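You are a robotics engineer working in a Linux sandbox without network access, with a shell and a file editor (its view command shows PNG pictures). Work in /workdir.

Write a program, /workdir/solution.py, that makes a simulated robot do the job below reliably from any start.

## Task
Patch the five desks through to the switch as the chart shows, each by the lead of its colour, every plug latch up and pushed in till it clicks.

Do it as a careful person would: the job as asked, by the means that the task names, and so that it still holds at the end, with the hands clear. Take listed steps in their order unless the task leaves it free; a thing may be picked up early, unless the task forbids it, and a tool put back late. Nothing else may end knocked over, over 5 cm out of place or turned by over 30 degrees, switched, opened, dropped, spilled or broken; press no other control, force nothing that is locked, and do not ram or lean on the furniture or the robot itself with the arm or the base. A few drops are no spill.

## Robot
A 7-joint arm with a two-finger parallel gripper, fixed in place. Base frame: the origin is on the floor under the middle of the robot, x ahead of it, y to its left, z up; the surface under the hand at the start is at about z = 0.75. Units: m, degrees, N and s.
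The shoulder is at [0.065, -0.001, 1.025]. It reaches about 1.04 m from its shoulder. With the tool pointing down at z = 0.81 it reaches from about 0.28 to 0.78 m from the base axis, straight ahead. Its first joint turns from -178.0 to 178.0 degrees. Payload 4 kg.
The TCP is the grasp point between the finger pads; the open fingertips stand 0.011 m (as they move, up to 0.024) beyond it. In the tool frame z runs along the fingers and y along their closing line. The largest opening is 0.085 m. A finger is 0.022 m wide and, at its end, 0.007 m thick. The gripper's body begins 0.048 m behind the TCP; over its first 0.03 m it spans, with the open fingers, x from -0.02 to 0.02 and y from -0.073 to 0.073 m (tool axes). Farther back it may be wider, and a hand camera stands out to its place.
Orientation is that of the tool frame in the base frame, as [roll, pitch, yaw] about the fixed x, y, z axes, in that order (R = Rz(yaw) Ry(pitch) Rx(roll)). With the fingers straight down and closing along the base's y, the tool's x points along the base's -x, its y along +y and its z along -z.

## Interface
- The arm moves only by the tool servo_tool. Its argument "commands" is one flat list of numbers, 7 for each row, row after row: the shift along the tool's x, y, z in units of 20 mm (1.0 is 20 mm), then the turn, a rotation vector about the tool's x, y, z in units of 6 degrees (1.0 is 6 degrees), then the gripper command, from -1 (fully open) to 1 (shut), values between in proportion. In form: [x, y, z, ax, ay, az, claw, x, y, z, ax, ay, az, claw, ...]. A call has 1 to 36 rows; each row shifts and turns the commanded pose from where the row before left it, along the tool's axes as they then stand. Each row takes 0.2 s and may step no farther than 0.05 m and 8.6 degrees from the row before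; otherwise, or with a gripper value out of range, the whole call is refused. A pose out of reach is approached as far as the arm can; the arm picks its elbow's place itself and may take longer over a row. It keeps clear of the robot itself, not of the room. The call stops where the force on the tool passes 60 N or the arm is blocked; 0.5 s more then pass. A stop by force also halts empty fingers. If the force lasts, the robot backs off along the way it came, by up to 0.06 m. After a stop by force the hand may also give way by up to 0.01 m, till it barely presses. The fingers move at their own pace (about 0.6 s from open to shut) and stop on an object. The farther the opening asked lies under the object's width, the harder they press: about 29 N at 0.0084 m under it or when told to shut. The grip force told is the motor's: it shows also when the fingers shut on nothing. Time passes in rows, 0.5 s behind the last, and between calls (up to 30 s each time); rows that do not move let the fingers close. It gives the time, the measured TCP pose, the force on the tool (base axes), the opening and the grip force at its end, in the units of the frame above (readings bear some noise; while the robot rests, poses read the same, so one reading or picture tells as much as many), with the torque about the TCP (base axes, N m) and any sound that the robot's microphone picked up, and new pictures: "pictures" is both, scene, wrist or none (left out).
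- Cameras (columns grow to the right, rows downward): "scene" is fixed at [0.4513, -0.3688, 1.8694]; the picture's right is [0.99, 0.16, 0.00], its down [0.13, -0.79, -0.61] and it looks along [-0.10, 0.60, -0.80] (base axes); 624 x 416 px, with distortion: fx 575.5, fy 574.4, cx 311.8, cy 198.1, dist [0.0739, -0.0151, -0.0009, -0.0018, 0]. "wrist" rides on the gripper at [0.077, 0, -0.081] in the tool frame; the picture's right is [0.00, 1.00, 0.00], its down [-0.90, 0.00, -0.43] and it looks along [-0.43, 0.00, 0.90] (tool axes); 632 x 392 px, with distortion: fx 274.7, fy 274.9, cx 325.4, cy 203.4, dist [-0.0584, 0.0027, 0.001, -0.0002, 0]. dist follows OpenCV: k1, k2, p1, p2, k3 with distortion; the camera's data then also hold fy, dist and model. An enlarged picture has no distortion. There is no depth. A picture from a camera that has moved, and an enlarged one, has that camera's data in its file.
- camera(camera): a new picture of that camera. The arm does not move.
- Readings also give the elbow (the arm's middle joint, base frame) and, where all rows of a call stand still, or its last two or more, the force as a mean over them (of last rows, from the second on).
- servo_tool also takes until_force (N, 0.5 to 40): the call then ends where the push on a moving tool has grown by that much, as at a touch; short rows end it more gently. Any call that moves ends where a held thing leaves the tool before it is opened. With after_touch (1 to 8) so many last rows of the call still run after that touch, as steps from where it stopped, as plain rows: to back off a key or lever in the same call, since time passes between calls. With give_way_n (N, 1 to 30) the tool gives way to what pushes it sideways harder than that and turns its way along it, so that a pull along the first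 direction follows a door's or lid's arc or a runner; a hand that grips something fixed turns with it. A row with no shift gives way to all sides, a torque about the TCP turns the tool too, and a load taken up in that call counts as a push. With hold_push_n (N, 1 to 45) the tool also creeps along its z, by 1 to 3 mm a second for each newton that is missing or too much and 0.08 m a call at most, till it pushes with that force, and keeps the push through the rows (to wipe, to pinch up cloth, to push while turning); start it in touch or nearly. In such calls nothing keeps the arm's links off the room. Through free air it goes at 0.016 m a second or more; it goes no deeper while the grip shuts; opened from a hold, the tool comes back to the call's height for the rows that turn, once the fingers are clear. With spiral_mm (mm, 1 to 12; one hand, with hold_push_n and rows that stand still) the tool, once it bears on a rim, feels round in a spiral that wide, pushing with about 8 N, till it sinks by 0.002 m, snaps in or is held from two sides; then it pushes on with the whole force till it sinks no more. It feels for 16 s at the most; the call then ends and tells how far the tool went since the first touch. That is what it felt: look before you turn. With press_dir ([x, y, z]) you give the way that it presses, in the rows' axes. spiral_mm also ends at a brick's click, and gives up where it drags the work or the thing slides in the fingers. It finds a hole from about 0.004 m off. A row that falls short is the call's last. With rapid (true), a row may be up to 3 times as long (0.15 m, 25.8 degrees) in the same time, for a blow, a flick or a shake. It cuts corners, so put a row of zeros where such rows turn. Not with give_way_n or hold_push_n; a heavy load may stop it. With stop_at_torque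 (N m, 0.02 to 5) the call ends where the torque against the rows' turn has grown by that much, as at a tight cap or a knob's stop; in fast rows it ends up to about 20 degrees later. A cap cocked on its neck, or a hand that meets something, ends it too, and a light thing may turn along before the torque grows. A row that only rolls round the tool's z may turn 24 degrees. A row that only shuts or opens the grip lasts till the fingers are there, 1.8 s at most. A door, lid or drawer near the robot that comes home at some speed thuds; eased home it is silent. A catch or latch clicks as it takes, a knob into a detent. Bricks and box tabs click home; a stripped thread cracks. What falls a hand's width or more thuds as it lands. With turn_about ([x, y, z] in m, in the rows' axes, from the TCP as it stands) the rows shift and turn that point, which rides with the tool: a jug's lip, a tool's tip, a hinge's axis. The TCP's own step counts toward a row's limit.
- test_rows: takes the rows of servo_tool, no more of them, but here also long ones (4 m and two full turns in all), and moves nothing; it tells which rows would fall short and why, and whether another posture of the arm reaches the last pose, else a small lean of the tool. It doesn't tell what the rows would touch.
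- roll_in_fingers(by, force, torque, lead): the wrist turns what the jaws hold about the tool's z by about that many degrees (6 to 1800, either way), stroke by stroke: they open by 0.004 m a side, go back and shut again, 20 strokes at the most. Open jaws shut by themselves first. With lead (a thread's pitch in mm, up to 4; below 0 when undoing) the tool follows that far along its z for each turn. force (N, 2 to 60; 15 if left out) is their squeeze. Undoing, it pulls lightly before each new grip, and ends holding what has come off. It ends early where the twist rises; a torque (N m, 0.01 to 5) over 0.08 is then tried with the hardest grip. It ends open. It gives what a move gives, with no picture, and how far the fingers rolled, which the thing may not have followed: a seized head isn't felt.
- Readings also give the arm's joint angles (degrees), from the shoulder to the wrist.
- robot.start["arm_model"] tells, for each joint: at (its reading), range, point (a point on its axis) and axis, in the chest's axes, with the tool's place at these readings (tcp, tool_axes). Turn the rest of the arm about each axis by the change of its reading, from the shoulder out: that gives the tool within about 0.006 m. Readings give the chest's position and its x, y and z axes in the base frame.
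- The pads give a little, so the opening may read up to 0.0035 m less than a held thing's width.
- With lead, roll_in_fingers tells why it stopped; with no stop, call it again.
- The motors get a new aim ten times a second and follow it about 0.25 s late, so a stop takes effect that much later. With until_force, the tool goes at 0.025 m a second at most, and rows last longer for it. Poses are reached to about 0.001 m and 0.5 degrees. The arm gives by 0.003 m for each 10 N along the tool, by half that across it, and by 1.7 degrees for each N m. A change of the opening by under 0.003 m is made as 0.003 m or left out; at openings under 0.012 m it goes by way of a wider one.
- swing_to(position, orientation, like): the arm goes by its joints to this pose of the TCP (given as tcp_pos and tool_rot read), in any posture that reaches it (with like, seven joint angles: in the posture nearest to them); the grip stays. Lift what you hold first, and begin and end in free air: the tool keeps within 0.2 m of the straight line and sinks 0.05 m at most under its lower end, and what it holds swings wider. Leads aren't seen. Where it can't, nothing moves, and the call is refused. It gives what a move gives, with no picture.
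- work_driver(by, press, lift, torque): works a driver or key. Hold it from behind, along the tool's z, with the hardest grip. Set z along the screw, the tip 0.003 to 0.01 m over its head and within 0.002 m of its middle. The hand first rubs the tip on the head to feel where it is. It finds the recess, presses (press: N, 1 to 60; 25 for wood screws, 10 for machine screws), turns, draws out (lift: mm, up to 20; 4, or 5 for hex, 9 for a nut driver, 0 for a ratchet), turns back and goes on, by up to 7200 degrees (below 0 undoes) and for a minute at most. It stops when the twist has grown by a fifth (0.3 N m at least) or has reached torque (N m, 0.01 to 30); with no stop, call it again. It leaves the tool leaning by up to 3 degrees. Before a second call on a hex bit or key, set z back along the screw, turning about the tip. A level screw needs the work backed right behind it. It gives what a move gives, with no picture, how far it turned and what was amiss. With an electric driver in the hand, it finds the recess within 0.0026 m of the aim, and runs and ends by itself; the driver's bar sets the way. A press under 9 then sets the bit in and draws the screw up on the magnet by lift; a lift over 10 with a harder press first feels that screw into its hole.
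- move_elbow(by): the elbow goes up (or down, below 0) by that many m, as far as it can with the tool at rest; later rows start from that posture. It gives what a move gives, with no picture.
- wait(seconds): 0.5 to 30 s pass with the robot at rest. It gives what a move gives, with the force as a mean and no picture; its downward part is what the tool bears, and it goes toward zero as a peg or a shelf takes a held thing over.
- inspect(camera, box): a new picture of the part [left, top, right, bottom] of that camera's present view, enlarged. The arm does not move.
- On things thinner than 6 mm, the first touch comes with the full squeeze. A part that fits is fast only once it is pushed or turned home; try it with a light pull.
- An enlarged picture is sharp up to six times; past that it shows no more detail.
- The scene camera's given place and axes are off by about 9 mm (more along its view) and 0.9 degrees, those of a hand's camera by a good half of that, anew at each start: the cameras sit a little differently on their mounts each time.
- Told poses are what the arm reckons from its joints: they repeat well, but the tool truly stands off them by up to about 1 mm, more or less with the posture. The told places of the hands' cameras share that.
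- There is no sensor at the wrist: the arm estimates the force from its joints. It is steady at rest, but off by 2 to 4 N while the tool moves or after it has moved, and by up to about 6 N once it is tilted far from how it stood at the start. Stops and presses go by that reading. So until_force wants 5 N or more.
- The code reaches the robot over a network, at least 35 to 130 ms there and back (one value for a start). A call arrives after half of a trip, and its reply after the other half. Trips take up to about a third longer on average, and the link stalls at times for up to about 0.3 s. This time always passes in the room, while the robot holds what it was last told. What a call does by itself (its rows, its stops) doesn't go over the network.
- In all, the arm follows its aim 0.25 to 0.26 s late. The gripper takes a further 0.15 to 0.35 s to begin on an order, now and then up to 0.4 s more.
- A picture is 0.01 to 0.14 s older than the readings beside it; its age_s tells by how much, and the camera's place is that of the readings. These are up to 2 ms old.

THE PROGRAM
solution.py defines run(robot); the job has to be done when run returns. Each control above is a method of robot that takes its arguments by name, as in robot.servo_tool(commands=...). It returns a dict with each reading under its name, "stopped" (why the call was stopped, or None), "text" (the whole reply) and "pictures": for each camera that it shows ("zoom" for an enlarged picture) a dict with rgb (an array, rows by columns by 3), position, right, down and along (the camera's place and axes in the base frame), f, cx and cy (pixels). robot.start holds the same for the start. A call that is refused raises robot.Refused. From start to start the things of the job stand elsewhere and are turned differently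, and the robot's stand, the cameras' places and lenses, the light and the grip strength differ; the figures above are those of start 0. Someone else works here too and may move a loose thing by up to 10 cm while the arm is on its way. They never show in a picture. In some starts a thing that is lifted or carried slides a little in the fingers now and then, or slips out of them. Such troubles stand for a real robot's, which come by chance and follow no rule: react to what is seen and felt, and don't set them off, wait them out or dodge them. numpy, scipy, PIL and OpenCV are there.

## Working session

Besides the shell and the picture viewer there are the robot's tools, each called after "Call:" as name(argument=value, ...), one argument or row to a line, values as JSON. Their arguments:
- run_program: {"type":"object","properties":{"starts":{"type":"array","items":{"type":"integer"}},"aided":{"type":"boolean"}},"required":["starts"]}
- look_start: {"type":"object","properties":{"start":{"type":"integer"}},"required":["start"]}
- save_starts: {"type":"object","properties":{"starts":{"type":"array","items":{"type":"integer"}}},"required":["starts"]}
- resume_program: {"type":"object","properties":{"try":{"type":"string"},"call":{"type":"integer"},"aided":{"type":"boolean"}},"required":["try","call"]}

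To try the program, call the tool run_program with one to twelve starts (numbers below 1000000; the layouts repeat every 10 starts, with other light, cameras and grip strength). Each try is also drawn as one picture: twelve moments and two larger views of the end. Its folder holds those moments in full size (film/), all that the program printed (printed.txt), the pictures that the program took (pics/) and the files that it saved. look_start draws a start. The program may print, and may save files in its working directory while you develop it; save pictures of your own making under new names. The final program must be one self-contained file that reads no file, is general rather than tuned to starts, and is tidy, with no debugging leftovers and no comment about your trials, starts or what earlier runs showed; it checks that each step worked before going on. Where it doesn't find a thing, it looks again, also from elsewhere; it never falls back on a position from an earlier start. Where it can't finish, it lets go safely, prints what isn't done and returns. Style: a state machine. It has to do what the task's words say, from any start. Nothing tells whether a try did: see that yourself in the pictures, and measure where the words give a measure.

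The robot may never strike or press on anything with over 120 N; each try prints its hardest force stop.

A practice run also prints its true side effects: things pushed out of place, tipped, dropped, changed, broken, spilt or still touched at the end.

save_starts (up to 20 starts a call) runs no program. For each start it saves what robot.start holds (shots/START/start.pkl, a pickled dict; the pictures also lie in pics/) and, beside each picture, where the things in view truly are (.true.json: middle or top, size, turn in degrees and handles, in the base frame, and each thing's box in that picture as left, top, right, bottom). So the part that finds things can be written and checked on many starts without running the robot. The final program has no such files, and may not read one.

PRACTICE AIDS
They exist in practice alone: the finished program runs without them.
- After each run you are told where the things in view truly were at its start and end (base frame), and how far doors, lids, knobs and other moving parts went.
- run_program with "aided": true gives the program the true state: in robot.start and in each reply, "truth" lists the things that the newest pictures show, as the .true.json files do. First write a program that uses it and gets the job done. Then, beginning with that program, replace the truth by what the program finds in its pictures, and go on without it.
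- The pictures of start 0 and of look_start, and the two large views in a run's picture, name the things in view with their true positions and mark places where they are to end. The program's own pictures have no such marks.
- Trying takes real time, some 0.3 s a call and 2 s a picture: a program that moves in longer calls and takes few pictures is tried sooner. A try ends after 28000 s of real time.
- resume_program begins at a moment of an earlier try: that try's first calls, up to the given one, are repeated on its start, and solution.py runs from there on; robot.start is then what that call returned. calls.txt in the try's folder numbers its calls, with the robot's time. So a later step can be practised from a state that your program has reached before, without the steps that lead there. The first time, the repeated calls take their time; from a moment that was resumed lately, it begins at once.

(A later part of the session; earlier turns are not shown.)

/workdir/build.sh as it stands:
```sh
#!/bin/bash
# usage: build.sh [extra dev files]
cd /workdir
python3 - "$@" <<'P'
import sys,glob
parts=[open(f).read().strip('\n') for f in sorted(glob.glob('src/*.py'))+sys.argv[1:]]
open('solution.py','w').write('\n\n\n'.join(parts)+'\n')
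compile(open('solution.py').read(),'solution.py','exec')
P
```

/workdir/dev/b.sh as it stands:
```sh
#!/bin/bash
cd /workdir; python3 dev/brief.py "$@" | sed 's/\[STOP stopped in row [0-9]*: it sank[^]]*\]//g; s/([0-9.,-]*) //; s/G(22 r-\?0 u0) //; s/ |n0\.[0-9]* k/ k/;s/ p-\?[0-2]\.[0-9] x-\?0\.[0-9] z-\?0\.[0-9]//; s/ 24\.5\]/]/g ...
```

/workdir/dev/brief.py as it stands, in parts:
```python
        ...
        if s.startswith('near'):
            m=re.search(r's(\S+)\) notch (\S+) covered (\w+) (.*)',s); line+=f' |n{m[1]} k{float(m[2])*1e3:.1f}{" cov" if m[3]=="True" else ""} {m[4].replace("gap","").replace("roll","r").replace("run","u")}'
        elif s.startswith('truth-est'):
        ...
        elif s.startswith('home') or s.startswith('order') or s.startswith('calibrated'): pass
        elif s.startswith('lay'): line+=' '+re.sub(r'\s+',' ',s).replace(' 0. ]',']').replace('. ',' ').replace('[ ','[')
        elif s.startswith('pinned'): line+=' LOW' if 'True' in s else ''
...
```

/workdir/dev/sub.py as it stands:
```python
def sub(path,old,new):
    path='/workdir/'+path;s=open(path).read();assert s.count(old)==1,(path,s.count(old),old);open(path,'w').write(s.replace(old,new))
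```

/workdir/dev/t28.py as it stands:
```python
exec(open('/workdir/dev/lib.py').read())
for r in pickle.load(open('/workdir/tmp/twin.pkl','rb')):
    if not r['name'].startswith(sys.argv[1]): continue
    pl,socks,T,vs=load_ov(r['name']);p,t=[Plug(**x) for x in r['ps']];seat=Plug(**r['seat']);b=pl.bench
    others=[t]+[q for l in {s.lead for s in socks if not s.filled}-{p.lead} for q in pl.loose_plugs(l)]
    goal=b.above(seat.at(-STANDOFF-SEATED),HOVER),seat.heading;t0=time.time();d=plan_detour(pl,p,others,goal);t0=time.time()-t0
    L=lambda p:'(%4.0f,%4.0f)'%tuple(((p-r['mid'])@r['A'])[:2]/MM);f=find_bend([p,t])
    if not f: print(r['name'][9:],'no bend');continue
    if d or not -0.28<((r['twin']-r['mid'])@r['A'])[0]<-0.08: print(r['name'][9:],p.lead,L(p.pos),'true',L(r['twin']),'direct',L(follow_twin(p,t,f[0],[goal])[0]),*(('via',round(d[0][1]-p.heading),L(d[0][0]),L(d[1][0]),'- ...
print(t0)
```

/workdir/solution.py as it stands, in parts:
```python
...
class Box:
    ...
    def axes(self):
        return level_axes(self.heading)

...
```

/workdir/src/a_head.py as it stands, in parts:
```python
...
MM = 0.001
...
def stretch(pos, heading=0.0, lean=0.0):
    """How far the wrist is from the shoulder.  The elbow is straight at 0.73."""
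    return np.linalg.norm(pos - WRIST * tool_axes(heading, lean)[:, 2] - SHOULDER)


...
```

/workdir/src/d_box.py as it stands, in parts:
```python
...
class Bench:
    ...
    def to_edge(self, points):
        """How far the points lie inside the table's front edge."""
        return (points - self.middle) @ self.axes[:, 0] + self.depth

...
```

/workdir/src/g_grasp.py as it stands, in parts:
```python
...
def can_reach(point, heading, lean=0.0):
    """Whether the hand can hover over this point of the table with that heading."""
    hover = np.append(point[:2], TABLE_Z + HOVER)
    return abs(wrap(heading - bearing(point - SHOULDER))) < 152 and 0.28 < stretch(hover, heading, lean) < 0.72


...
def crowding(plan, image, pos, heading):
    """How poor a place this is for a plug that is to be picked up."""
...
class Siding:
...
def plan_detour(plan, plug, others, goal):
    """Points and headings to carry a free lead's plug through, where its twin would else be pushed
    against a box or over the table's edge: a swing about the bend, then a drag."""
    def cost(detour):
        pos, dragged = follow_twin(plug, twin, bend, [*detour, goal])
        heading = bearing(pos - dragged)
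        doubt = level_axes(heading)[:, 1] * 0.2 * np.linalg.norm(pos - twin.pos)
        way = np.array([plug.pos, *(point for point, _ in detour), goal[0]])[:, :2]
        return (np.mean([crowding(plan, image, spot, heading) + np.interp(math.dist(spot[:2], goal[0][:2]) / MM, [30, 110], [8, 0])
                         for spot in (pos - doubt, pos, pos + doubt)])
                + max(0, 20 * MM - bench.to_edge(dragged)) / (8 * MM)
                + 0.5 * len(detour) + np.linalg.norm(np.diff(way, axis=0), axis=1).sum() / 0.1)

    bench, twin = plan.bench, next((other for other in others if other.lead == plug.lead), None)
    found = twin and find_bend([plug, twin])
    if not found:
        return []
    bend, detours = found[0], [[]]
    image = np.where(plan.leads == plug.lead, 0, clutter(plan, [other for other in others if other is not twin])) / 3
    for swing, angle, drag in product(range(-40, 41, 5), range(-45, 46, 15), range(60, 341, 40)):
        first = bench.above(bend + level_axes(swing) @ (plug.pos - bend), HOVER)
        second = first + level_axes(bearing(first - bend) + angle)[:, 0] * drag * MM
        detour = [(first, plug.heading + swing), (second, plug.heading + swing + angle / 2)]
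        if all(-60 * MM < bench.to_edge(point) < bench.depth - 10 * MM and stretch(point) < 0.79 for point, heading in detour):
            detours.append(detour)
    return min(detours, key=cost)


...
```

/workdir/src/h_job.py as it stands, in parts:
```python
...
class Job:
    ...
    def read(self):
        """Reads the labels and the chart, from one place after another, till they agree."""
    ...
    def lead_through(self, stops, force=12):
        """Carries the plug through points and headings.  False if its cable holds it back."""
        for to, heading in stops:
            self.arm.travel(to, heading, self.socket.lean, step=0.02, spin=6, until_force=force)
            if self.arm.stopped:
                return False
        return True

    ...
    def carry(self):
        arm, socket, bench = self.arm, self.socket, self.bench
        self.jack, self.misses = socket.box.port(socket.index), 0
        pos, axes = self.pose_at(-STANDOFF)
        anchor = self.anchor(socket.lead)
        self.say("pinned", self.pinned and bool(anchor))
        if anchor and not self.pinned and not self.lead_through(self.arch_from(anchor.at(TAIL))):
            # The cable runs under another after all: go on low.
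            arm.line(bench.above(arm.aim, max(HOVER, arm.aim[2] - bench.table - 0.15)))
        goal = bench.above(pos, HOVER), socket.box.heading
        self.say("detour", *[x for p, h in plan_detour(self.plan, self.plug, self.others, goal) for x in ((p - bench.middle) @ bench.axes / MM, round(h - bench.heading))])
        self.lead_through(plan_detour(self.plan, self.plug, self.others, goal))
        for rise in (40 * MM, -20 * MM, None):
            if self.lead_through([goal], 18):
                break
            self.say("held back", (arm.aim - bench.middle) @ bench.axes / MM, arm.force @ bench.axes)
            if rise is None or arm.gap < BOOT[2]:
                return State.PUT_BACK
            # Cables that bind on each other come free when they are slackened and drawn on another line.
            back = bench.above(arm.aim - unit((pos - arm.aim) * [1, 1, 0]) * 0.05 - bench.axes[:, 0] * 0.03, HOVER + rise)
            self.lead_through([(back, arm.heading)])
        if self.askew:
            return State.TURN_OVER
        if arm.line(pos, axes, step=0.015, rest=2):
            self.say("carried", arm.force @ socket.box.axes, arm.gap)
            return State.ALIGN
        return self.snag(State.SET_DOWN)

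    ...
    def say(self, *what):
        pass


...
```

```bash
cd /workdir && python3 - <<'P'
exec(open('dev/sub.py').read())
sub('src/g_grasp.py',"and stretch(point) < 0.79 for point, heading in detour","and can_reach(point, heading) for point, heading in detour")
P
./build.sh dev/hook.py dev/trace.py dev/x4.py; time python3 dev/t28.py 024; cat dev/hook.py dev/trace.py dev/x4.py
```

```text
100_192 2 ( -54, 212) true ( -86, 100) direct ( -99, 134) via 0 ( -54, 212) ( -33,  33) -> (-127,  73)
100_247 0 ( -88,-302) true ( -44, -88) direct ( -24,-104) via -15 ( -32,-349) ( -16, -10) -> ( -87, -37)
100_444 1 (-264,-262) true (-323, -99) direct (-419,-156) via -40 ( -77,-281) ( -12,  52) -> (-367,-268)
101_039 3 (-106, 136) true (-202, 116) direct (-193, 132) via -15 (-173, 166) (-246,  98) -> (-197, 112)
101_275 4 (-204, 212) true (-340,  84) direct (-330,  85) via -10 (-250, 225) (-377,  45) -> (-271,   5)
102_123 2 ( -68, 134) true (-108, 113) direct (-108, 116) via 0 ( -68, 134) ( -24,  44) -> ( -95,  49)
102_150 3 (-200, 150) true ( -22, -39) direct (-216,-151)
102_271 0 ( -84,-308) true ( -27, -90) direct (  31,-160) via 40 (-263,-236) (-340,  95) -> ( -38,-302)
102_331 1 (-190,-234) true (-335, -12) direct (-282, -40) via 10 (-239,-235) (-290,-105) -> (-223, -10)
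103_180 2 ( -36, 282) true ( -65, 165) direct ( -34, 187) via -5 ( -58, 272) ( -12, -65) -> ( -22,  -8)
103_266 3 (-238, 182) true (-289,  43) direct (-290,  57)
103_352 1 (-174,-264) true (-346, -75) direct (-255, -34)
104_267 1 (-194,-244) true (-282, -58) direct (-225,  13)
104_324 4 (-224, 198) true (-324,  30) direct (-323,  14) via -20 (-317, 194) (-347, -24) -> (-228, -43)
105_137 2 ( -62, 256) true ( -26,  92) direct ( 174,  91) via -15 (-133, 261) (-359,   8) -> (  17, 241)
105_275 0 ( -52,-238) true ( -61, -50) direct ( -91, -60) via 0 ( -52,-238) ( -87,  60) -> (-145,  15)
105_329 4 (-210, 172) true (-319,  29) direct (-315,  15) via -20 (-305, 168) (-334, -50) -> (-235, -43)
106_183 2 ( -52, 264) true ( -88, 121) direct ( -78, 126) via 5 ( -29, 270) ( -17,  51) -> (-107,  68)
106_237 0 ( -48,-242) true ( -76, -52) direct ( -69, -59) via -5 ( -24,-248) ( -13,  52) -> (-142,   7)
106_295 4 (-184, 240) true (-328,  90) direct (-429, 225) via 25 ( -68, 265) ( -11, -70) -> (-355, 296)
106_412 1 (-206,-240) true (-353,-116) direct (-364, -95) via 15 (-277,-256) (-325,-124) -> (-317, -27)
107_144 2 ( -60, 190) true (  14,   4) direct ( 151, -77) via 5 ( -36, 189) ( -39,-151) -> (  47,-208)
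107_223 0 ( -70,-304) true ( -26, -98) direct (   3,-120) via -5 ( -50,-318) ( -18,-101) -> ( -43, -80)
107_305 1 (-216,-142) true (-297,  -8) direct (-296,  -9)
107_385 4 (-216, 222) true (-349,  88) direct (-351,  69) via 0 (-216, 222) (-372, -34) -> (-291, -31)
108_107 2 ( -66,  52) true (  18,   0) direct ( 116, -87)
108_214 0 ( -50,-284) true ( -30, -96) direct ( -16, -96) via -5 ( -28,-295) ( -29,  45) -> ( -59,   3)
108_431 no bend
109_214 2 ( -54, 300) true ( -29, 178) direct ( -24, 185) via 0 ( -54, 300) ( -47, 200) -> ( -35, 173)
109_295 0 ( -52,-278) true ( -38,-122) direct ( -41, -84) via 0 ( -52,-278) ( -28,  61) -> (-112,  14)
109_372 4 (-278, 238) true (-335, 102) direct (-416, 105) via 0 (-278, 238) (-355,  32) -> (-385,  12)
111_054 3 (-106, 138) true (-206, 114) direct (-193, 132) via -15 (-173, 167) (-225,  81) -> (-199, 110)
111_186 0 (-208,-148) true (-117,-275) direct ( -62,-226) via 10 (-257,-137) (-372, 140) -> (-181,-217)
111_258 1 ( -60,-278) true (-134,-106) direct ( -59, -30) via -5 ( -39,-290) ( -30,  50) -> (-121,  23)
111_315 4 (-194, 214) true (-342,  98) direct (-341,  93) via -15 (-264, 232) (-373,  89) -> (-286,  16)
112_098 2 ( -66, 136) true (-106, 114) direct (-106, 116) via 0 ( -66, 136) ( -22,  46) -> ( -93,  49)
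112_124 3 (-200, 152) true ( -22, -36) direct (-211,-152)
112_266 0 ( -50,-280) true (-107,-185) direct ( -33, -77) via 0 ( -50,-280) ( -20,  18) -> ( -25,   3)
0.5899617671966553


# ---------------------------------------------------------------- development only
import pickle, time
_notes = None
def note(*w):
    global _notes
    if _notes is None: _notes = open('notes.txt', 'w')
    print(*w, file=_notes, flush=True)
class Spy:
    def __init__(s, robot):
        s._r = robot; s.start = robot.start; s.Refused = robot.Refused; s.n = 0; s.truth = robot.start.get('truth'); s.last = robot.start; s.tag=''; s.part = 0; s.log = open('log00.pkl', 'wb')
    def __getattr__(s, name):
        def call(**k):
            rep = getattr(s._r, name)(**k); s.n += 1
            if 'tcp_pos' in rep: s.last = rep
            if rep.get('pictures') and 'truth' in rep: s.truth = rep['truth']
            if s.log.tell() > 25e6: s.part += 1; s.log = open(f'log{s.part:02d}.pkl', 'wb')
            pickle.dump((s.n, name, k, s.tag, {a: b for a, b in rep.items() if a != 'text'}), s.log); s.log.flush()
            if rep['stopped'] and 'as much as was asked' not in rep['stopped']: note(f'   [{s.n}] STOP', rep['stopped'][:110])
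            if rep.get('heard') and rep['heard'] != 'snap': note(f'   [{s.n}] heard', rep['heard'], rep.get('contact_force'))
            if any(a.startswith('out of reach') for a in rep): note(f'   [{s.n}] SHORT', [str(b)[:90] for a, b in rep.items() if a.startswith('out of reach')])
            return rep
        return call
np.set_printoptions(precision=4, suppress=True, linewidth=200)
def _fmt(x):
    if isinstance(x, Plug):
        r = Rotation.from_matrix(x.axes).as_euler('ZYX', degrees=True)
        return f'P{x.lead}({x.pos[0]:.4f},{x.pos[1]:.4f},{x.pos[2]:.4f} y{r[0]:.1f} p{r[1]:.1f} r{r[2]:.1f} s{x.score:.2f})'
    if isinstance(x, Grasp): return f'G(gap{x.gap*1e3:.0f} roll{np.degrees(np.arcsin(x.axes[2,1])):.0f} run{x.run_up*1e3:.0f})'
    if isinstance(x, tuple): return ' '.join(_fmt(y) for y in x)
    if isinstance(x, np.ndarray): return str(np.round(x, 1 if np.abs(x).max() > 0.9 else 4))
    if isinstance(x, (float, np.floating)): return f'{x:.4f}'
    return str(x).replace('\n', '')
class Dev(Job):
    def say(s, *w): note('   ', f'[{s.robot.n}]', *[_fmt(x) for x in w])
    def recover(s, state, trouble):
        import traceback; note('    EXC', traceback.format_exc().strip().split('\n')[-1]); open('exc.txt', 'a').write(traceback.format_exc())
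        return Job.recover(s, state, trouble)
    def step(s, state):
        s.robot.tag = state.name
        pickle.dump((s.robot.n, state.name, {k: (dict(v.__dict__) if isinstance(v, Plug) else v) for k, v in s.__dict__.items() if k in ('plug', 'held', 'jack')},
                     [(k.lead, s.boxes.index(k.box), k.index, k.filled, k is getattr(s, 'socket', None)) for k in s.sockets]), s.states); s.states.flush()
        new = Job.step(s, state)
        if state is State.PICK: note(f'[{s.robot.n}] t={s.robot.last["time_s"]:.0f}', new.name, s.socket.name, _fmt(s.plug))
        if state is State.READ and new is State.CHOOSE:
            pickle.dump((s.eye.mount, [(b.foot, b.heading) for b in s.boxes], s.palette.white, s.palette.hues, s.bench.depth), open('cal.pkl', 'wb'))
        if state in (State.INSPECT, State.ALIGN) and s.robot.truth:
            ref = s.plug if state is State.INSPECT else s.in_hand()
            c = [t for t in s.robot.truth if 'plug' in t['name'] and t['name'].split()[0] == colour_name(s.palette.hues[ref.lead])]
            if c:
                t = min(c, key=lambda t: np.linalg.norm(t['centre'] - ref.pos))
                note('        truth-est', np.round((t['centre'] - ref.at(3.9e-3)) @ ref.axes * 1e3, 1), 'yaw', round(wrap(t['yaw'] + 90 - ref.heading), 1), 'tilt', t['tilt'], 'q', np.round(s.arm.joints).astype(int))
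        if new.value != state.value + 1 and state not in (State.CHOOSE, State.PICK, State.TOW) and not (state is State.RELEASE and s.socket.filled) : note(f'    [{s.robot.n}] {state.name} -> {new.name}')
        return new
def run(robot):
    j = Dev(Spy(robot)); j.states = open('states.pkl', 'wb'); j.run(); note('time', j.robot.last['time_s'], 'calls', j.robot.n, 'rounds', j.rounds)
MAX_ROUNDS = 28
real	1m30.640s
user	1m29.132s
sys	0m1.891s
```

```bash
cd /workdir && python3 - <<'P'
exec(open('dev/sub.py').read())
sub('src/g_grasp.py','''        return (np.mean([crowding(plan, image, spot, heading) + np.interp(math.dist(spot[:2], goal[0][:2]) / MM, [30, 110], [8, 0])
                         for spot in (pos - doubt, pos, pos + doubt)])
                + max(0, 20 * MM - bench.to_edge(dragged)) / (8 * MM)
                + 0.5 * len(detour) + np.linalg.norm(np.diff(way, axis=0), axis=1).sum() / 0.1)
''','''        poor = np.mean([crowding(plan, image, spot, heading) + np.interp(math.dist(spot[:2], goal[0][:2]) / MM, [30, 110], [8, 0])
                        for spot in (pos - doubt, pos, pos + doubt)]) + max(0, 20 * MM - bench.to_edge(dragged)) / (8 * MM)
        global LAST; LAST = poor
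        return min(poor, 13) + 0.75 * len(detour) + np.linalg.norm(np.diff(way, axis=0), axis=1).sum() / 0.1
''')
sub('src/g_grasp.py','''    return min(detours, key=cost)
''','''    best = min(detours, key=cost); cost([]); a = LAST; cost(best); global INFO; INFO = (round(a, 1), round(LAST, 1))
    return best
''')
P
./build.sh dev/hook.py dev/trace.py dev/x4.py; sed -i "s/if d else ()))$/if d else ()),*INFO)/" dev/t28.py; python3 dev/t28.py 024
```

```text
100_192 2 ( -54, 212) true ( -86, 100) direct ( -99, 134) via 0 ( -54, 212) ( -33,  33) -> (-127,  73) 7.0 0.9
100_247 0 ( -88,-302) true ( -44, -88) direct ( -24,-104) via -15 ( -32,-349) ( -16, -10) -> ( -87, -37) 17.3 6.6
100_444 1 (-264,-262) true (-323, -99) direct (-419,-156) 34.3 34.3
101_275 4 (-204, 212) true (-340,  84) direct (-330,  85) via -10 (-250, 225) (-377,  45) -> (-271,   5) 16.6 4.7
102_123 2 ( -68, 134) true (-108, 113) direct (-108, 116) via 0 ( -68, 134) ( -24,  44) -> ( -95,  49) 9.0 2.4
102_150 3 (-200, 150) true ( -22, -39) direct (-216,-151) 1.1 1.1
102_271 0 ( -84,-308) true ( -27, -90) direct (  31,-160) 19.3 19.3
102_331 1 (-190,-234) true (-335, -12) direct (-282, -40) 5.2 5.2
103_180 2 ( -36, 282) true ( -65, 165) direct ( -34, 187) 16.6 16.6
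103_266 3 (-238, 182) true (-289,  43) direct (-290,  57) 4.7 4.7
103_352 1 (-174,-264) true (-346, -75) direct (-255, -34) 3.7 3.7
104_267 1 (-194,-244) true (-282, -58) direct (-225,  13) 2.0 2.0
104_324 4 (-224, 198) true (-324,  30) direct (-323,  14) via -20 (-317, 194) (-347, -24) -> (-228, -43) 11.1 1.8
105_137 2 ( -62, 256) true ( -26,  92) direct ( 174,  91) 20.7 20.7
105_275 0 ( -52,-238) true ( -61, -50) direct ( -91, -60) via 0 ( -52,-238) ( -87,  60) -> (-145,  15) 8.4 0.8
105_329 4 (-210, 172) true (-319,  29) direct (-315,  15) via -20 (-305, 168) (-334, -50) -> (-235, -43) 9.5 1.6
106_183 2 ( -52, 264) true ( -88, 121) direct ( -78, 126) via 5 ( -29, 270) ( -17,  51) -> (-107,  68) 10.1 0.9
106_237 0 ( -48,-242) true ( -76, -52) direct ( -69, -59) via -5 ( -24,-248) ( -13,  52) -> (-142,   7) 9.7 0.3
106_295 4 (-184, 240) true (-328,  90) direct (-429, 225) 32.2 32.2
106_412 1 (-206,-240) true (-353,-116) direct (-364, -95) 23.1 23.1
107_144 2 ( -60, 190) true (  14,   4) direct ( 151, -77) 20.7 20.7
107_223 0 ( -70,-304) true ( -26, -98) direct (   3,-120) 18.9 18.9
107_305 1 (-216,-142) true (-297,  -8) direct (-296,  -9) 6.1 6.1
107_385 4 (-216, 222) true (-349,  88) direct (-351,  69) via 0 (-216, 222) (-372, -34) -> (-291, -31) 20.6 7.3
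108_107 2 ( -66,  52) true (  18,   0) direct ( 116, -87) 20.7 20.7
108_214 0 ( -50,-284) true ( -30, -96) direct ( -16, -96) via -5 ( -28,-295) ( -29,  45) -> ( -59,   3) 18.1 6.6
108_431 no bend
109_214 2 ( -54, 300) true ( -29, 178) direct ( -24, 185) 17.9 17.9
109_295 0 ( -52,-278) true ( -38,-122) direct ( -41, -84) via 0 ( -52,-278) ( -28,  61) -> (-112,  14) 16.4 3.2
109_372 4 (-278, 238) true (-335, 102) direct (-416, 105) 33.7 33.7
111_186 0 (-208,-148) true (-117,-275) direct ( -62,-226) via 10 (-257,-137) (-372, 140) -> (-181,-217) 14.0 0.5
111_258 1 ( -60,-278) true (-134,-106) direct ( -59, -30) via -5 ( -39,-290) ( -30,  50) -> (-121,  23) 12.5 3.3
111_315 4 (-194, 214) true (-342,  98) direct (-341,  93) via -15 (-264, 232) (-373,  89) -> (-286,  16) 18.7 6.3
112_098 2 ( -66, 136) true (-106, 114) direct (-106, 116) via 0 ( -66, 136) ( -22,  46) -> ( -93,  49) 8.8 2.4
112_124 3 (-200, 152) true ( -22, -36) direct (-211,-152) 3.1 3.1
0.5740492343902588
```

```bash
cd /workdir && python3 - <<'P'
exec(open('dev/sub.py').read())
sub('src/g_grasp.py','''        global LAST; LAST = poor
''','')
sub('src/g_grasp.py','''    best = min(detours, key=cost); cost([]); a = LAST; cost(best); global INFO; INFO = (round(a, 1), round(LAST, 1))
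    return best
''','''    return min(detours, key=cost)
''')
sub('src/h_job.py','''        self.say("detour", *[x for p, h in plan_detour(self.plan, self.plug, self.others, goal) for x in ((p - bench.middle) @ bench.axes / MM, round(h - bench.heading))])
        self.lead_through(plan_detour(self.plan, self.plug, self.others, goal))
''','''        detour = plan_detour(self.plan, self.plug, self.others, goal)
        self.say("detour", *[x for p, h in detour for x in (np.round((p - bench.middle) @ bench.axes[:, :2] / MM).astype(int).tolist(),)])
        self.lead_through(detour)
''')
s=open('dev/brief.py').read()
s=s.replace("k{float(m[2])*1e3:.1f}{\" cov\"","{\"\" if abs(float(m[2]))<0.012 else \"ROLL%.0f\"%(float(m[2])*1e3)}{\" cov\"")
s=s.replace("        elif s.startswith('lay')","        elif s.startswith('detour'): line+=' D' if len(s)>8 else ''\n        elif s.startswith('lay')")
open('dev/brief.py','w').write(s)
s=open('dev/b.sh').read()
s=s.replace("s/ |n0\\.[0-9]* k/ k/;","s/ |n0\\.[0-9]*  */ /;").replace('(LOW )?OK$/) printf "%s %s%s; ", $1, $2, ($4=="LOW"?" L":"")','(LOW |D )?OK$/) printf "%s %s%s; ", $1, $2, ($4=="LOW"?" L":$4=="D"?" D":"")')
open('dev/b.sh','w').write(s)
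P
sed -i "s/,\*INFO)$/)/" dev/t28.py; ./build.sh dev/hook.py dev/trace.py dev/x4.py; W=130 dev/b.sh 024_start104 024_start107; python3 -m pyflakes solution.py 2>&1 | head; df -h /workdir | tail -1
```

```text
===== 024_start104
 [shunt 3 [-145.9  274.9  ] [-168.9  354.   ] 3 0 [-157.2   98.7 -118.2   82.9]] [shunt 2 [-106.1  382.4  ] [-93.4 493.7  26.2] -4
80 gre>010; 106 gre>3; 135 red>009; 161 red>4 -10 cov LOW OK
190 yel>2; 218 yel>007 100 cov None >PICK
220 TOW yel>007 100 tow [-181.1 -222.5] PULL [-152.4 -359.5] 27 h3 g6.0
236 yel>007; 267 blu>1; 295 blu>008; 324 ora>012; 350 TOW ora>6 -75 tow [-301.8 66.1] SWING [-238.6 -74.1] 0 g3.6
367 ora>6 -55 |a0.50 k1.1 m6 P17 P24! CHECKS [time 1057.7 calls 417 rounds 17]
===== 024_start107
 SHORT SHORT SHORT [shunt 4 [-209.5  401.3   26.4] [-207.4  456.    26.8] 0 27 [-257.4  195.7 -215.4  189.7]] [shunt 1 [-276.4 -32
90 gre>010 -50 |a0.79 p-5.1 x0.0 z-0.8 k1.0 m7 P17! S-0.5k1.8
115 gre>3; 144 red>009 -60 None >PICK
146 red>4; 174 red>009 15 None >PICK
176 TOW red>009 15 tow [-37.9 30.4] SWING [-139.6 -20.8] 0 g4.0
193 red>009 35 t83 OK
223 yel>2 115 |a0.56 k1.0 m-0  sp8 P17! S-1.0k1.9(s0.66)
251 yel>007 80 s0.65 t90
258 TOW yel>007 85 s0.67 tow [-187.4 -193.9] PULL [-194.5 -373.8] 36 g4.0
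274 yel>007 150 G(19 r-0 u0) [STOP stopped in row 2: the held thing left the tool; the commanded pose is now the measure] OK
305 blu>1; 333 blu>008; 361 ora>012 -55 h12 [shunt 4 [-206.8  434.7   26.8] [-213.7  490.7   26.7] 9 30 [-217.8  225.2 -254.   231.9]] >CHOOSE SHORT
385 ora>012; 414 TOW ora>6 -95 tow [-300.9 125.3] SWING [-199.4 227.4] -50 g4.0
431 ora>6 -140 |a0.47 k1.1 m-0  sp13 P17! CHECKS [time 1277.0 calls 481 rounds 22]
python3.13: No module named pyflakes
/dev/vda        252G   11G   71G  13% /
```

Call:
run_program(
  starts=[120,121,122,123,124,125,126,127,128,129,130,132],
  aided=true,
)

```text
start 120: the program ran to its end; ended at 1473 s after 585 calls; force stops 0; side effects: none; picture: runs/025_start120/film.png
truly, at the start (base frame, m): yellow patch lead middle [0.587, 0.305, 0.753]; yellow plug middle [0.453, 0.385, 0.756], turned 62.0 degrees; yellow plug middle [0.472, 0.422, 0.756], turned 62.0 degrees; blue patch lead middle [0.447, 0.111, 0.753]; blue plug middle [0.34, 0.232, 0.756], turned 34.0 degrees; blue plug middle [0.375, 0.255, 0.756], turned 34.0 degrees; red patch lead middle [0.26, 0.569, 0.753]; red plug middle [0.363, 0.444, 0.756], turned -133.0 degrees; red plug middle [0.392, 0.475, 0.756], turned -133.0 degrees; green patch lead middle [0.116, 0.514, 0.753]; green plug middle [0.257, 0.434, 0.756], turned -112.0 degrees; green plug middle [0.272, 0.473, 0.756], turned -112.0 degrees; orange patch lead middle [0.147, 0.363, 0.752]; orange plug middle [0.287, 0.282, 0.756], turned -113.0 degrees; orange plug middle [0.303, 0.321, 0.756], turned -113.0 degrees
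truly, at the end (base frame, m): yellow patch lead middle [0.379, 0.41, 0.781]; yellow plug middle [0.298, 0.622, 0.78], turned -44.0 degrees; yellow plug middle [0.536, 0.383, 0.78], turned -46.0 degrees; blue patch lead middle [0.356, 0.232, 0.71]; blue plug middle [0.294, 0.178, 0.48], turned 49.0 degrees; blue plug middle [0.51, 0.41, 0.78], turned -45.0 degrees; red patch lead middle [0.374, 0.36, 0.762]; red plug middle [0.59, 0.329, 0.78], turned -46.0 degrees; red plug middle [0.352, 0.568, 0.78], turned -44.0 degrees; green patch lead middle [0.365, 0.348, 0.761]; green plug middle [0.563, 0.356, 0.78], turned -47.0 degrees; green plug middle [0.379, 0.541, 0.78], turned -44.0 degrees; orange patch lead middle [0.481, 0.321, 0.785]; orange plug middle [0.645, 0.275, 0.78], turned -43.0 degrees; orange plug middle [0.433, 0.487, 0.78], turned -43.0 degrees
Not done: blue lead in 008

start 121: the program ran to its end; ended at 939 s after 366 calls; force stops 0; side effects: none; picture: runs/025_start121/film.png
truly, at the start (base frame, m): yellow patch lead middle [0.483, 0.253, 0.754]; yellow plug middle [0.414, 0.399, 0.756], turned 16.0 degrees; yellow plug middle [0.454, 0.41, 0.756], turned 16.0 degrees; blue patch lead middle [0.61, 0.191, 0.753]; blue plug middle [0.484, 0.293, 0.756], turned 44.0 degrees; blue plug middle [0.514, 0.322, 0.756], turned 44.0 degrees; red patch lead middle [0.318, 0.61, 0.754]; red plug middle [0.416, 0.478, 0.756], turned -143.0 degrees; red plug middle [0.44, 0.51, 0.756], turned -135.0 degrees; green patch lead middle [0.246, 0.644, 0.754]; green plug middle [0.28, 0.49, 0.756], turned -155.0 degrees; green plug middle [0.347, 0.511, 0.756], turned -141.0 degrees; orange patch lead middle [0.226, 0.466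, 0.753]; orange plug middle [0.292, 0.318, 0.756], turned -149.0 degrees; orange plug middle [0.327, 0.34, 0.756], turned -148.0 degrees
truly, at the end (base frame, m): yellow patch lead middle [0.357, 0.439, 0.763]; yellow plug middle [0.333, 0.657, 0.78], turned -45.0 degrees; yellow plug middle [0.572, 0.418, 0.78], turned -46.0 degrees; blue patch lead middle [0.351, 0.432, 0.765]; blue plug middle [0.36, 0.63, 0.78], turned -45.0 degrees; blue plug middle [0.545, 0.445, 0.78], turned -46.0 degrees; red patch lead middle [0.415, 0.405, 0.762]; red plug middle [0.626, 0.365, 0.78], turned -46.0 degrees; red plug middle [0.387, 0.603, 0.781], turned -45.0 degrees; green patch lead middle [0.398, 0.387, 0.76]; green plug middle [0.599, 0.391, 0.78], turned -46.0 degrees; green plug middle [0.414, 0.577, 0.78], turned -45.0 degrees; orange patch lead middle [0.473, 0.319, 0.765]; orange plug middle [0.68, 0.311, 0.78], turned -45.0 degrees; orange plug middle [0.468, 0.523, 0.78], turned -44.0 degrees

start 122: the program ran to its end; ended at 973 s after 435 calls; force stops 0; side effects: none; picture: runs/025_start122/film.png
truly, at the start (base frame, m): yellow patch lead middle [0.67, 0.162, 0.754]; yellow plug middle [0.58, 0.294, 0.756], turned 25.0 degrees; yellow plug middle [0.604, 0.31, 0.756], turned 33.0 degrees; blue patch lead middle [0.577, 0.153, 0.754]; blue plug middle [0.429, 0.2, 0.756], turned 57.0 degrees; blue plug middle [0.436, 0.244, 0.756], turned 62.0 degrees; red patch lead middle [0.224, 0.513, 0.755]; red plug middle [0.362, 0.427, 0.756], turned -112.0 degrees; red plug middle [0.378, 0.467, 0.757], turned -115.0 degrees; green patch lead middle [0.252, 0.547, 0.753]; green plug middle [0.269, 0.382, 0.756], turned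 -164.0 degrees; green plug middle [0.337, 0.407, 0.758], turned -161.0 degrees; orange patch lead middle [0.163, 0.35, 0.752]; orange plug middle [0.294, 0.256, 0.756], turned -118.0 degrees; orange plug middle [0.314, 0.293, 0.756], turned -118.0 degrees
truly, at the end (base frame, m): yellow patch lead middle [0.393, 0.355, 0.767]; yellow plug middle [0.333, 0.587, 0.78], turned -45.0 degrees; yellow plug middle [0.573, 0.347, 0.78], turned -44.0 degrees; blue patch lead middle [0.352, 0.36, 0.764]; blue plug middle [0.36, 0.56, 0.78], turned -45.0 degrees; blue plug middle [0.545, 0.374, 0.78], turned -46.0 degrees; red patch lead middle [0.407, 0.325, 0.763]; red plug middle [0.626, 0.294, 0.78], turned -46.0 degrees; red plug middle [0.387, 0.533, 0.78], turned -44.0 degrees; green patch lead middle [0.395, 0.321, 0.76]; green plug middle [0.599, 0.321, 0.78], turned -47.0 degrees; green plug middle [0.414, 0.506, 0.78], turned -45.0 degrees; orange patch lead middle [0.463, 0.272, 0.765]; orange plug middle [0.679, 0.24, 0.78], turned -47.0 degrees; orange plug middle [0.468, 0.452, 0.78], turned -44.0 degrees

start 123: the program ran to its end; ended at 1196 s after 471 calls; force stops 0; side effects: none; picture: runs/025_start123/film.png
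truly, at the start (base frame, m): yellow patch lead middle [0.553, 0.195, 0.753]; yellow plug middle [0.417, 0.283, 0.756], turned 50.0 degrees; yellow plug middle [0.444, 0.315, 0.756], turned 50.0 degrees; blue patch lead middle [0.434, 0.209, 0.753]; blue plug middle [0.287, 0.254, 0.756], turned 80.0 degrees; blue plug middle [0.294, 0.295, 0.756], turned 80.0 degrees; red patch lead middle [0.166, 0.67, 0.753]; red plug middle [0.233, 0.539, 0.756], turned -169.0 degrees; red plug middle [0.274, 0.547, 0.756], turned -169.0 degrees; green patch lead middle [0.168, 0.513, 0.753]; green plug middle [0.263, 0.382, 0.756], turned -137.0 degrees; green plug middle [0.293, 0.411, 0.756], turned -137.0 degrees; orange patch lead middle [0.067, 0.356, 0.749]; orange plug middle [0.214, 0.291, 0.756], turned -107.0 degrees; orange plug middle [0.226, 0.331, 0.756], turned -107.0 degrees
truly, at the end (base frame, m): yellow patch lead middle [0.259, 0.405, 0.763]; yellow plug middle [0.227, 0.622, 0.78], turned -44.0 degrees; yellow plug middle [0.466, 0.383, 0.78], turned -46.0 degrees; blue patch lead middle [0.238, 0.405, 0.764]; blue plug middle [0.254, 0.595, 0.78], turned -45.0 degrees; blue plug middle [0.439, 0.41, 0.78], turned -46.0 degrees; red patch lead middle [0.293, 0.365, 0.762]; red plug middle [0.52, 0.329, 0.78], turned -46.0 degrees; red plug middle [0.281, 0.568, 0.78], turned -44.0 degrees; green patch lead middle [0.294, 0.347, 0.766]; green plug middle [0.493, 0.356, 0.78], turned -45.0 degrees; green plug middle [0.308, 0.541, 0.78], turned -45.0 degrees; orange patch lead middle [0.369, 0.283, 0.761]; orange plug middle [0.574, 0.275, 0.78], turned -46.0 degrees; orange plug middle [0.362, 0.487, 0.78], turned -44.0 degrees

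start 124: the program ran to its end; ended at 1050 s after 412 calls; force stops 0; side effects: none; picture: runs/025_start124/film.png
truly, at the start (base frame, m): yellow patch lead middle [0.635, 0.203, 0.753]; yellow plug middle [0.49, 0.276, 0.756], turned 56.0 degrees; yellow plug middle [0.514, 0.311, 0.756], turned 56.0 degrees; blue patch lead middle [0.571, 0.059, 0.753]; blue plug middle [0.461, 0.178, 0.756], turned 35.0 degrees; blue plug middle [0.495, 0.202, 0.756], turned 35.0 degrees; red patch lead middle [0.252, 0.555, 0.753]; red plug middle [0.362, 0.436, 0.756], turned -130.0 degrees; red plug middle [0.389, 0.468, 0.756], turned -130.0 degrees; green patch lead middle [0.301, 0.451, 0.753]; green plug middle [0.39, 0.334, 0.756], turned -159.0 degrees; green plug middle [0.429, 0.349, 0.756], turned -159.0 degrees; orange patch lead middle [0.232, 0.377, 0.753]; orange plug middle [0.34, 0.257, 0.756], turned -130.0 degrees; orange plug middle [0.367, 0.289, 0.756], turned -130.0 degrees
truly, at the end (base frame, m): yellow patch lead middle [0.365, 0.365, 0.765]; yellow plug middle [0.333, 0.586, 0.78], turned -44.0 degrees; yellow plug middle [0.572, 0.348, 0.78], turned -46.0 degrees; blue patch lead middle [0.367, 0.355, 0.764]; blue plug middle [0.36, 0.56, 0.78], turned -44.0 degrees; blue plug middle [0.546, 0.374, 0.78], turned -44.0 degrees; red patch lead middle [0.404, 0.332, 0.764]; red plug middle [0.626, 0.294, 0.78], turned -46.0 degrees; red plug middle [0.387, 0.533, 0.78], turned -45.0 degrees; green patch lead middle [0.42, 0.3, 0.76]; green plug middle [0.599, 0.321, 0.78], turned -46.0 degrees; green plug middle [0.414, 0.506, 0.78], turned -44.0 degrees; orange patch lead middle [0.497, 0.272, 0.779]; orange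 plug middle [0.68, 0.24, 0.78], turned -45.0 degrees; orange plug middle [0.468, 0.452, 0.78], turned -43.0 degrees

start 125: the program ran to its end; ended at 1079 s after 415 calls; force stops 0; side effects: patch orange lead a on the floor; patch orange lead b on the floor; picture: runs/025_start125/film.png
truly, at the start (base frame, m): yellow patch lead middle [0.603, -0.126, 0.753]; yellow plug middle [0.546, 0.02, 0.756], turned 24.0 degrees; yellow plug middle [0.584, 0.037, 0.756], turned 24.0 degrees; blue patch lead middle [0.37, -0.124, 0.752]; blue plug middle [0.434, 0.024, 0.756], turned -31.0 degrees; blue plug middle [0.47, 0.003, 0.756], turned -31.0 degrees; red patch lead middle [0.632, 0.365, 0.753]; red plug middle [0.608, 0.21, 0.756], turned 169.0 degrees; red plug middle [0.649, 0.202, 0.756], turned 169.0 degrees; green patch lead middle [0.475, 0.395, 0.754]; green plug middle [0.472, 0.235, 0.756], turned -175.0 degrees; green plug middle [0.499, 0.234, 0.756], turned -178.0 degrees; orange patch lead middle [0.427, 0.279, 0.753]; orange plug middle [0.399, 0.116, 0.756], turned 177.0 degrees; orange plug middle [0.441, 0.122, 0.756], turned 176.0 degrees
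truly, at the end (base frame, m): yellow patch lead middle [0.514, 0.158, 0.766]; yellow plug middle [0.65, 0.329, 0.78], turned -89.0 degrees; yellow plug middle [0.65, -0.008, 0.78], turned -91.0 degrees; blue patch lead middle [0.517, 0.125, 0.771]; blue plug middle [0.65, 0.291, 0.78], turned -88.0 degrees; blue plug middle [0.65, 0.029, 0.78], turned -89.0 degrees; red patch lead middle [0.541, 0.092, 0.766]; red plug middle [0.65, -0.084, 0.78], turned -91.0 degrees; red plug middle [0.65, 0.253, 0.779], turned -90.0 degrees; green patch lead middle [0.529, 0.061, 0.773]; green plug middle [0.65, -0.047, 0.78], turned -90.0 degrees; green plug middle [0.65, 0.215, 0.78], turned -89.0 degrees; orange patch lead middle [0.005, 0.472, 0.003]; orange plug middle [0.145, 0.546, 0.007], turned 114.0 degrees; orange plug middle [0.159, 0.523, 0.007], turned 113.0 degrees
solution.py:52: RuntimeWarning: invalid value encountered in divide
  return np.asarray(v, float) / np.linalg.norm(v)
Not done: orange lead in 012
Not done: orange lead in 6

start 126: the program ran to its end; ended at 1118 s after 443 calls; force stops 0; side effects: none; picture: runs/025_start126/film.png
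truly, at the start (base frame, m): yellow patch lead middle [0.563, 0.216, 0.753]; yellow plug middle [0.451, 0.333, 0.756], turned 36.0 degrees; yellow plug middle [0.485, 0.358, 0.756], turned 36.0 degrees; blue patch lead middle [0.427, 0.118, 0.753]; blue plug middle [0.285, 0.196, 0.756], turned 54.0 degrees; blue plug middle [0.31, 0.23, 0.756], turned 54.0 degrees; red patch lead middle [0.245, 0.482, 0.753]; red plug middle [0.376, 0.382, 0.756], turned -108.0 degrees; red plug middle [0.389, 0.422, 0.756], turned -108.0 degrees; green patch lead middle [0.097, 0.541, 0.754]; green plug middle [0.158, 0.399, 0.756], turned -136.0 degrees; green plug middle [0.225, 0.428, 0.756], turned -137.0 degrees; orange patch lead middle [0.151, 0.429, 0.753]; orange plug middle [0.258, 0.309, 0.756], turned -128.0 degrees; orange plug middle [0.286, 0.34, 0.756], turned -132.0 degrees; patch chart middle [0.594, 0.572, 0.883], turned -45.0 degrees
truly, at the end (base frame, m): yellow patch lead middle [0.306, 0.359, 0.763]; yellow plug middle [0.263, 0.586, 0.78], turned -44.0 degrees; yellow plug middle [0.502, 0.347, 0.78], turned -45.0 degrees; blue patch lead middle [0.282, 0.36, 0.767]; blue plug middle [0.289, 0.56, 0.78], turned -45.0 degrees; blue plug middle [0.475, 0.374, 0.78], turned -46.0 degrees; red patch lead middle [0.333, 0.328, 0.764]; red plug middle [0.555, 0.294, 0.78], turned -45.0 degrees; red plug middle [0.316, 0.533, 0.78], turned -45.0 degrees; green patch lead middle [0.329, 0.315, 0.766]; green plug middle [0.528, 0.321, 0.78], turned -46.0 degrees; green plug middle [0.343, 0.506, 0.78], turned -44.0 degrees; orange patch lead middle [0.4, 0.25, 0.761]; orange plug middle [0.609, 0.24, 0.78], turned -47.0 degrees; orange plug middle [0.397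, 0.452, 0.78], turned -44.0 degrees

start 127: the program ran to its end; ended at 1585 s after 579 calls; force stops 0; side effects: none; picture: runs/025_start127/film.png
truly, at the start (base frame, m): yellow patch lead middle [0.537, 0.365, 0.753]; yellow plug middle [0.403, 0.443, 0.756], turned 65.0 degrees; yellow plug middle [0.421, 0.481, 0.756], turned 65.0 degrees; blue patch lead middle [0.356, 0.221, 0.753]; blue plug middle [0.247, 0.341, 0.756], turned 35.0 degrees; blue plug middle [0.282, 0.365, 0.756], turned 35.0 degrees; red patch lead middle [0.162, 0.746, 0.753]; red plug middle [0.233, 0.607, 0.756], turned -156.0 degrees; red plug middle [0.272, 0.624, 0.756], turned -156.0 degrees; green patch lead middle [0.148, 0.579, 0.753]; green plug middle [0.229, 0.439, 0.756], turned -142.0 degrees; green plug middle [0.262, 0.465, 0.756], turned -142.0 degrees; orange patch lead middle [0.001, 0.623, 0.753]; orange plug middle [0.082, 0.483, 0.756], turned -143.0 degrees; orange plug middle [0.115, 0.509, 0.756], turned -143.0 degrees
truly, at the end (base frame, m): yellow patch lead middle [0.209, 0.528, 0.764]; yellow plug middle [0.192, 0.728, 0.78], turned -44.0 degrees; yellow plug middle [0.431, 0.488, 0.779], turned -44.0 degrees; blue patch lead middle [0.206, 0.508, 0.764]; blue plug middle [0.219, 0.701, 0.78], turned -45.0 degrees; blue plug middle [0.404, 0.516, 0.779], turned -46.0 degrees; red patch lead middle [0.271, 0.46, 0.763]; red plug middle [0.484, 0.436, 0.78], turned -47.0 degrees; red plug middle [0.246, 0.674, 0.78], turned -44.0 degrees; green patch lead middle [0.264, 0.45, 0.76]; green plug middle [0.458, 0.462, 0.78], turned -45.0 degrees; green plug middle [0.273, 0.647, 0.78], turned -44.0 degrees; orange patch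 lead middle [0.41, 0.397, 0.785]; orange plug middle [0.539, 0.381, 0.78], turned -45.0 degrees; orange plug middle [0.326, 0.594, 0.78], turned -46.0 degrees

start 128: the program ran to its end; ended at 1240 s after 481 calls; force stops 0; side effects: none; picture: runs/025_start128/film.png
truly, at the start (base frame, m): yellow patch lead middle [0.625, 0.266, 0.753]; yellow plug middle [0.486, 0.336, 0.756], turned 67.0 degrees; yellow plug middle [0.503, 0.375, 0.756], turned 67.0 degrees; blue patch lead middle [0.41, 0.187, 0.753]; blue plug middle [0.309, 0.313, 0.756], turned 31.0 degrees; blue plug middle [0.345, 0.335, 0.756], turned 31.0 degrees; red patch lead middle [0.239, 0.582, 0.754]; red plug middle [0.365, 0.48, 0.756], turned -122.0 degrees; red plug middle [0.385, 0.515, 0.756], turned -123.0 degrees; green patch lead middle [0.227, 0.583, 0.755]; green plug middle [0.261, 0.43, 0.756], turned -151.0 degrees; green plug middle [0.307, 0.438, 0.756], turned -159.0 degrees; orange patch lead middle [0.095, 0.501, 0.753]; orange plug middle [0.188, 0.37, 0.756], turned -137.0 degrees; orange plug middle [0.219, 0.398, 0.756], turned -137.0 degrees
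truly, at the end (base frame, m): yellow patch lead middle [0.298, 0.444, 0.765]; yellow plug middle [0.263, 0.657, 0.779], turned -44.0 degrees; yellow plug middle [0.501, 0.418, 0.78], turned -46.0 degrees; blue patch lead middle [0.28, 0.433, 0.764]; blue plug middle [0.29, 0.63, 0.78], turned -44.0 degrees; blue plug middle [0.475, 0.445, 0.78], turned -45.0 degrees; red patch lead middle [0.332, 0.4, 0.763]; red plug middle [0.555, 0.365, 0.78], turned -47.0 degrees; red plug middle [0.316, 0.603, 0.78], turned -44.0 degrees; green patch lead middle [0.321, 0.394, 0.761]; green plug middle [0.528, 0.392, 0.78], turned -46.0 degrees; green plug middle [0.343, 0.577, 0.78], turned -45.0 degrees; orange patch lead middle [0.426, 0.34, 0.78]; orange plug middle [0.609, 0.311, 0.781], turned -45.0 degrees; orange plug middle [0.397, 0.522, 0.78], turned -44.0 degrees

start 129: the program ran to its end; ended at 1575 s after 626 calls; force stops 0; side effects: none; picture: runs/025_start129/film.png
truly, at the start (base frame, m): yellow patch lead middle [0.625, -0.08, 0.753]; yellow plug middle [0.57, 0.064, 0.756], turned 28.0 degrees; yellow plug middle [0.608, 0.083, 0.756], turned 28.0 degrees; blue patch lead middle [0.35, -0.108, 0.75]; blue plug middle [0.407, 0.044, 0.756], turned -28.0 degrees; blue plug middle [0.444, 0.024, 0.756], turned -28.0 degrees; red patch lead middle [0.64, 0.338, 0.753]; red plug middle [0.608, 0.187, 0.756], turned 161.0 degrees; red plug middle [0.647, 0.173, 0.756], turned 161.0 degrees; green patch lead middle [0.503, 0.298, 0.753]; green plug middle [0.499, 0.136, 0.756], turned -174.0 degrees; green plug middle [0.541, 0.14, 0.756], turned -174.0 degrees; orange patch lead middle [0.421, 0.335, 0.753]; orange plug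 middle [0.42, 0.174, 0.756], turned -173.0 degrees; orange plug middle [0.461, 0.179, 0.756], turned -173.0 degrees
truly, at the end (base frame, m): yellow patch lead middle [0.516, 0.166, 0.763]; yellow plug middle [0.65, 0.329, 0.78], turned -89.0 degrees; yellow plug middle [0.65, -0.009, 0.78], turned -91.0 degrees; blue patch lead middle [0.508, 0.136, 0.762]; blue plug middle [0.65, 0.291, 0.78], turned -89.0 degrees; blue plug middle [0.65, 0.029, 0.78], turned -90.0 degrees; red patch lead middle [0.521, 0.087, 0.762]; red plug middle [0.65, -0.085, 0.78], turned -91.0 degrees; red plug middle [0.65, 0.253, 0.779], turned -90.0 degrees; green patch lead middle [0.509, 0.09, 0.76]; green plug middle [0.65, -0.047, 0.78], turned -90.0 degrees; green plug middle [0.65, 0.215, 0.78], turned -90.0 degrees; orange patch lead middle [0.508, 0.057, 0.767]; orange plug middle [0.625, -0.122, 0.759], turned -136.0 degrees; orange plug middle [0.65, 0.138, 0.78], turned -88.0 degrees
Not done: orange lead in 6

start 130: the program ran to its end; ended at 1291 s after 485 calls; force stops 0; side effects: none; picture: runs/025_start130/film.png
truly, at the start (base frame, m): yellow patch lead middle [0.587, 0.305, 0.753]; yellow plug middle [0.453, 0.385, 0.756], turned 62.0 degrees; yellow plug middle [0.472, 0.422, 0.756], turned 62.0 degrees; blue patch lead middle [0.447, 0.111, 0.753]; blue plug middle [0.34, 0.232, 0.756], turned 34.0 degrees; blue plug middle [0.375, 0.255, 0.756], turned 34.0 degrees; red patch lead middle [0.26, 0.569, 0.753]; red plug middle [0.363, 0.444, 0.756], turned -133.0 degrees; red plug middle [0.392, 0.475, 0.756], turned -133.0 degrees; green patch lead middle [0.116, 0.514, 0.753]; green plug middle [0.257, 0.434, 0.756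], turned -112.0 degrees; green plug middle [0.272, 0.473, 0.756], turned -112.0 degrees; orange patch lead middle [0.147, 0.363, 0.752]; orange plug middle [0.287, 0.282, 0.756], turned -113.0 degrees; orange plug middle [0.303, 0.321, 0.756], turned -113.0 degrees
truly, at the end (base frame, m): yellow patch lead middle [0.34, 0.467, 0.769]; yellow plug middle [0.298, 0.622, 0.78], turned -45.0 degrees; yellow plug middle [0.537, 0.383, 0.78], turned -46.0 degrees; blue patch lead middle [0.326, 0.429, 0.768]; blue plug middle [0.325, 0.595, 0.78], turned -45.0 degrees; blue plug middle [0.51, 0.41, 0.781], turned -45.0 degrees; red patch lead middle [0.376, 0.359, 0.762]; red plug middle [0.59, 0.329, 0.78], turned -47.0 degrees; red plug middle [0.352, 0.568, 0.78], turned -44.0 degrees; green patch lead middle [0.372, 0.344, 0.762]; green plug middle [0.564, 0.356, 0.78], turned -46.0 degrees; green plug middle [0.379, 0.541, 0.78], turned -44.0 degrees; orange patch lead middle [0.442, 0.284, 0.759]; orange plug middle [0.644, 0.275, 0.78], turned -45.0 degrees; orange plug middle [0.432, 0.487, 0.779], turned -45.0 degrees

start 132: the program ran to its end; ended at 1596 s after 573 calls; force stops 0; side effects: none; picture: runs/025_start132/film.png
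truly, at the start (base frame, m): yellow patch lead middle [0.67, 0.162, 0.754]; yellow plug middle [0.58, 0.294, 0.756], turned 25.0 degrees; yellow plug middle [0.604, 0.31, 0.756], turned 33.0 degrees; blue patch lead middle [0.577, 0.153, 0.754]; blue plug middle [0.429, 0.2, 0.756], turned 57.0 degrees; blue plug middle [0.436, 0.244, 0.756], turned 62.0 degrees; red patch lead middle [0.224, 0.513, 0.755]; red plug middle [0.362, 0.427, 0.756], turned -112.0 degrees; red plug middle [0.378, 0.467, 0.757], turned -115.0 degrees; green patch lead middle [0.252, 0.547, 0.753]; green plug middle [0.269, 0.382, 0.756], turned -164.0 degrees; green plug middle [0.337, 0.407, 0.758], turned -161.0 degrees; orange patch lead middle [0.163, 0.35, 0.752]; orange plug middle [0.294, 0.256, 0.756], turned -118.0 degrees; orange plug middle [0.314, 0.293, 0.756], turned -118.0 degrees
truly, at the end (base frame, m): yellow patch lead middle [0.378, 0.403, 0.77]; yellow plug middle [0.333, 0.587, 0.78], turned -45.0 degrees; yellow plug middle [0.572, 0.348, 0.78], turned -47.0 degrees; blue patch lead middle [0.361, 0.401, 0.772]; blue plug middle [0.36, 0.56, 0.78], turned -45.0 degrees; blue plug middle [0.545, 0.375, 0.78], turned -47.0 degrees; red patch lead middle [0.417, 0.321, 0.762]; red plug middle [0.626, 0.294, 0.78], turned -46.0 degrees; red plug middle [0.387, 0.532, 0.78], turned -43.0 degrees; green patch lead middle [0.406, 0.308, 0.762]; green plug middle [0.599, 0.321, 0.78], turned -46.0 degrees; green plug middle [0.414, 0.506, 0.78], turned -44.0 degrees; orange patch lead middle [0.472, 0.252, 0.763]; orange plug middle [0.679, 0.24, 0.78], turned -46.0 degrees; orange plug middle [0.468, 0.452, 0.78], turned -43.0 degrees
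```

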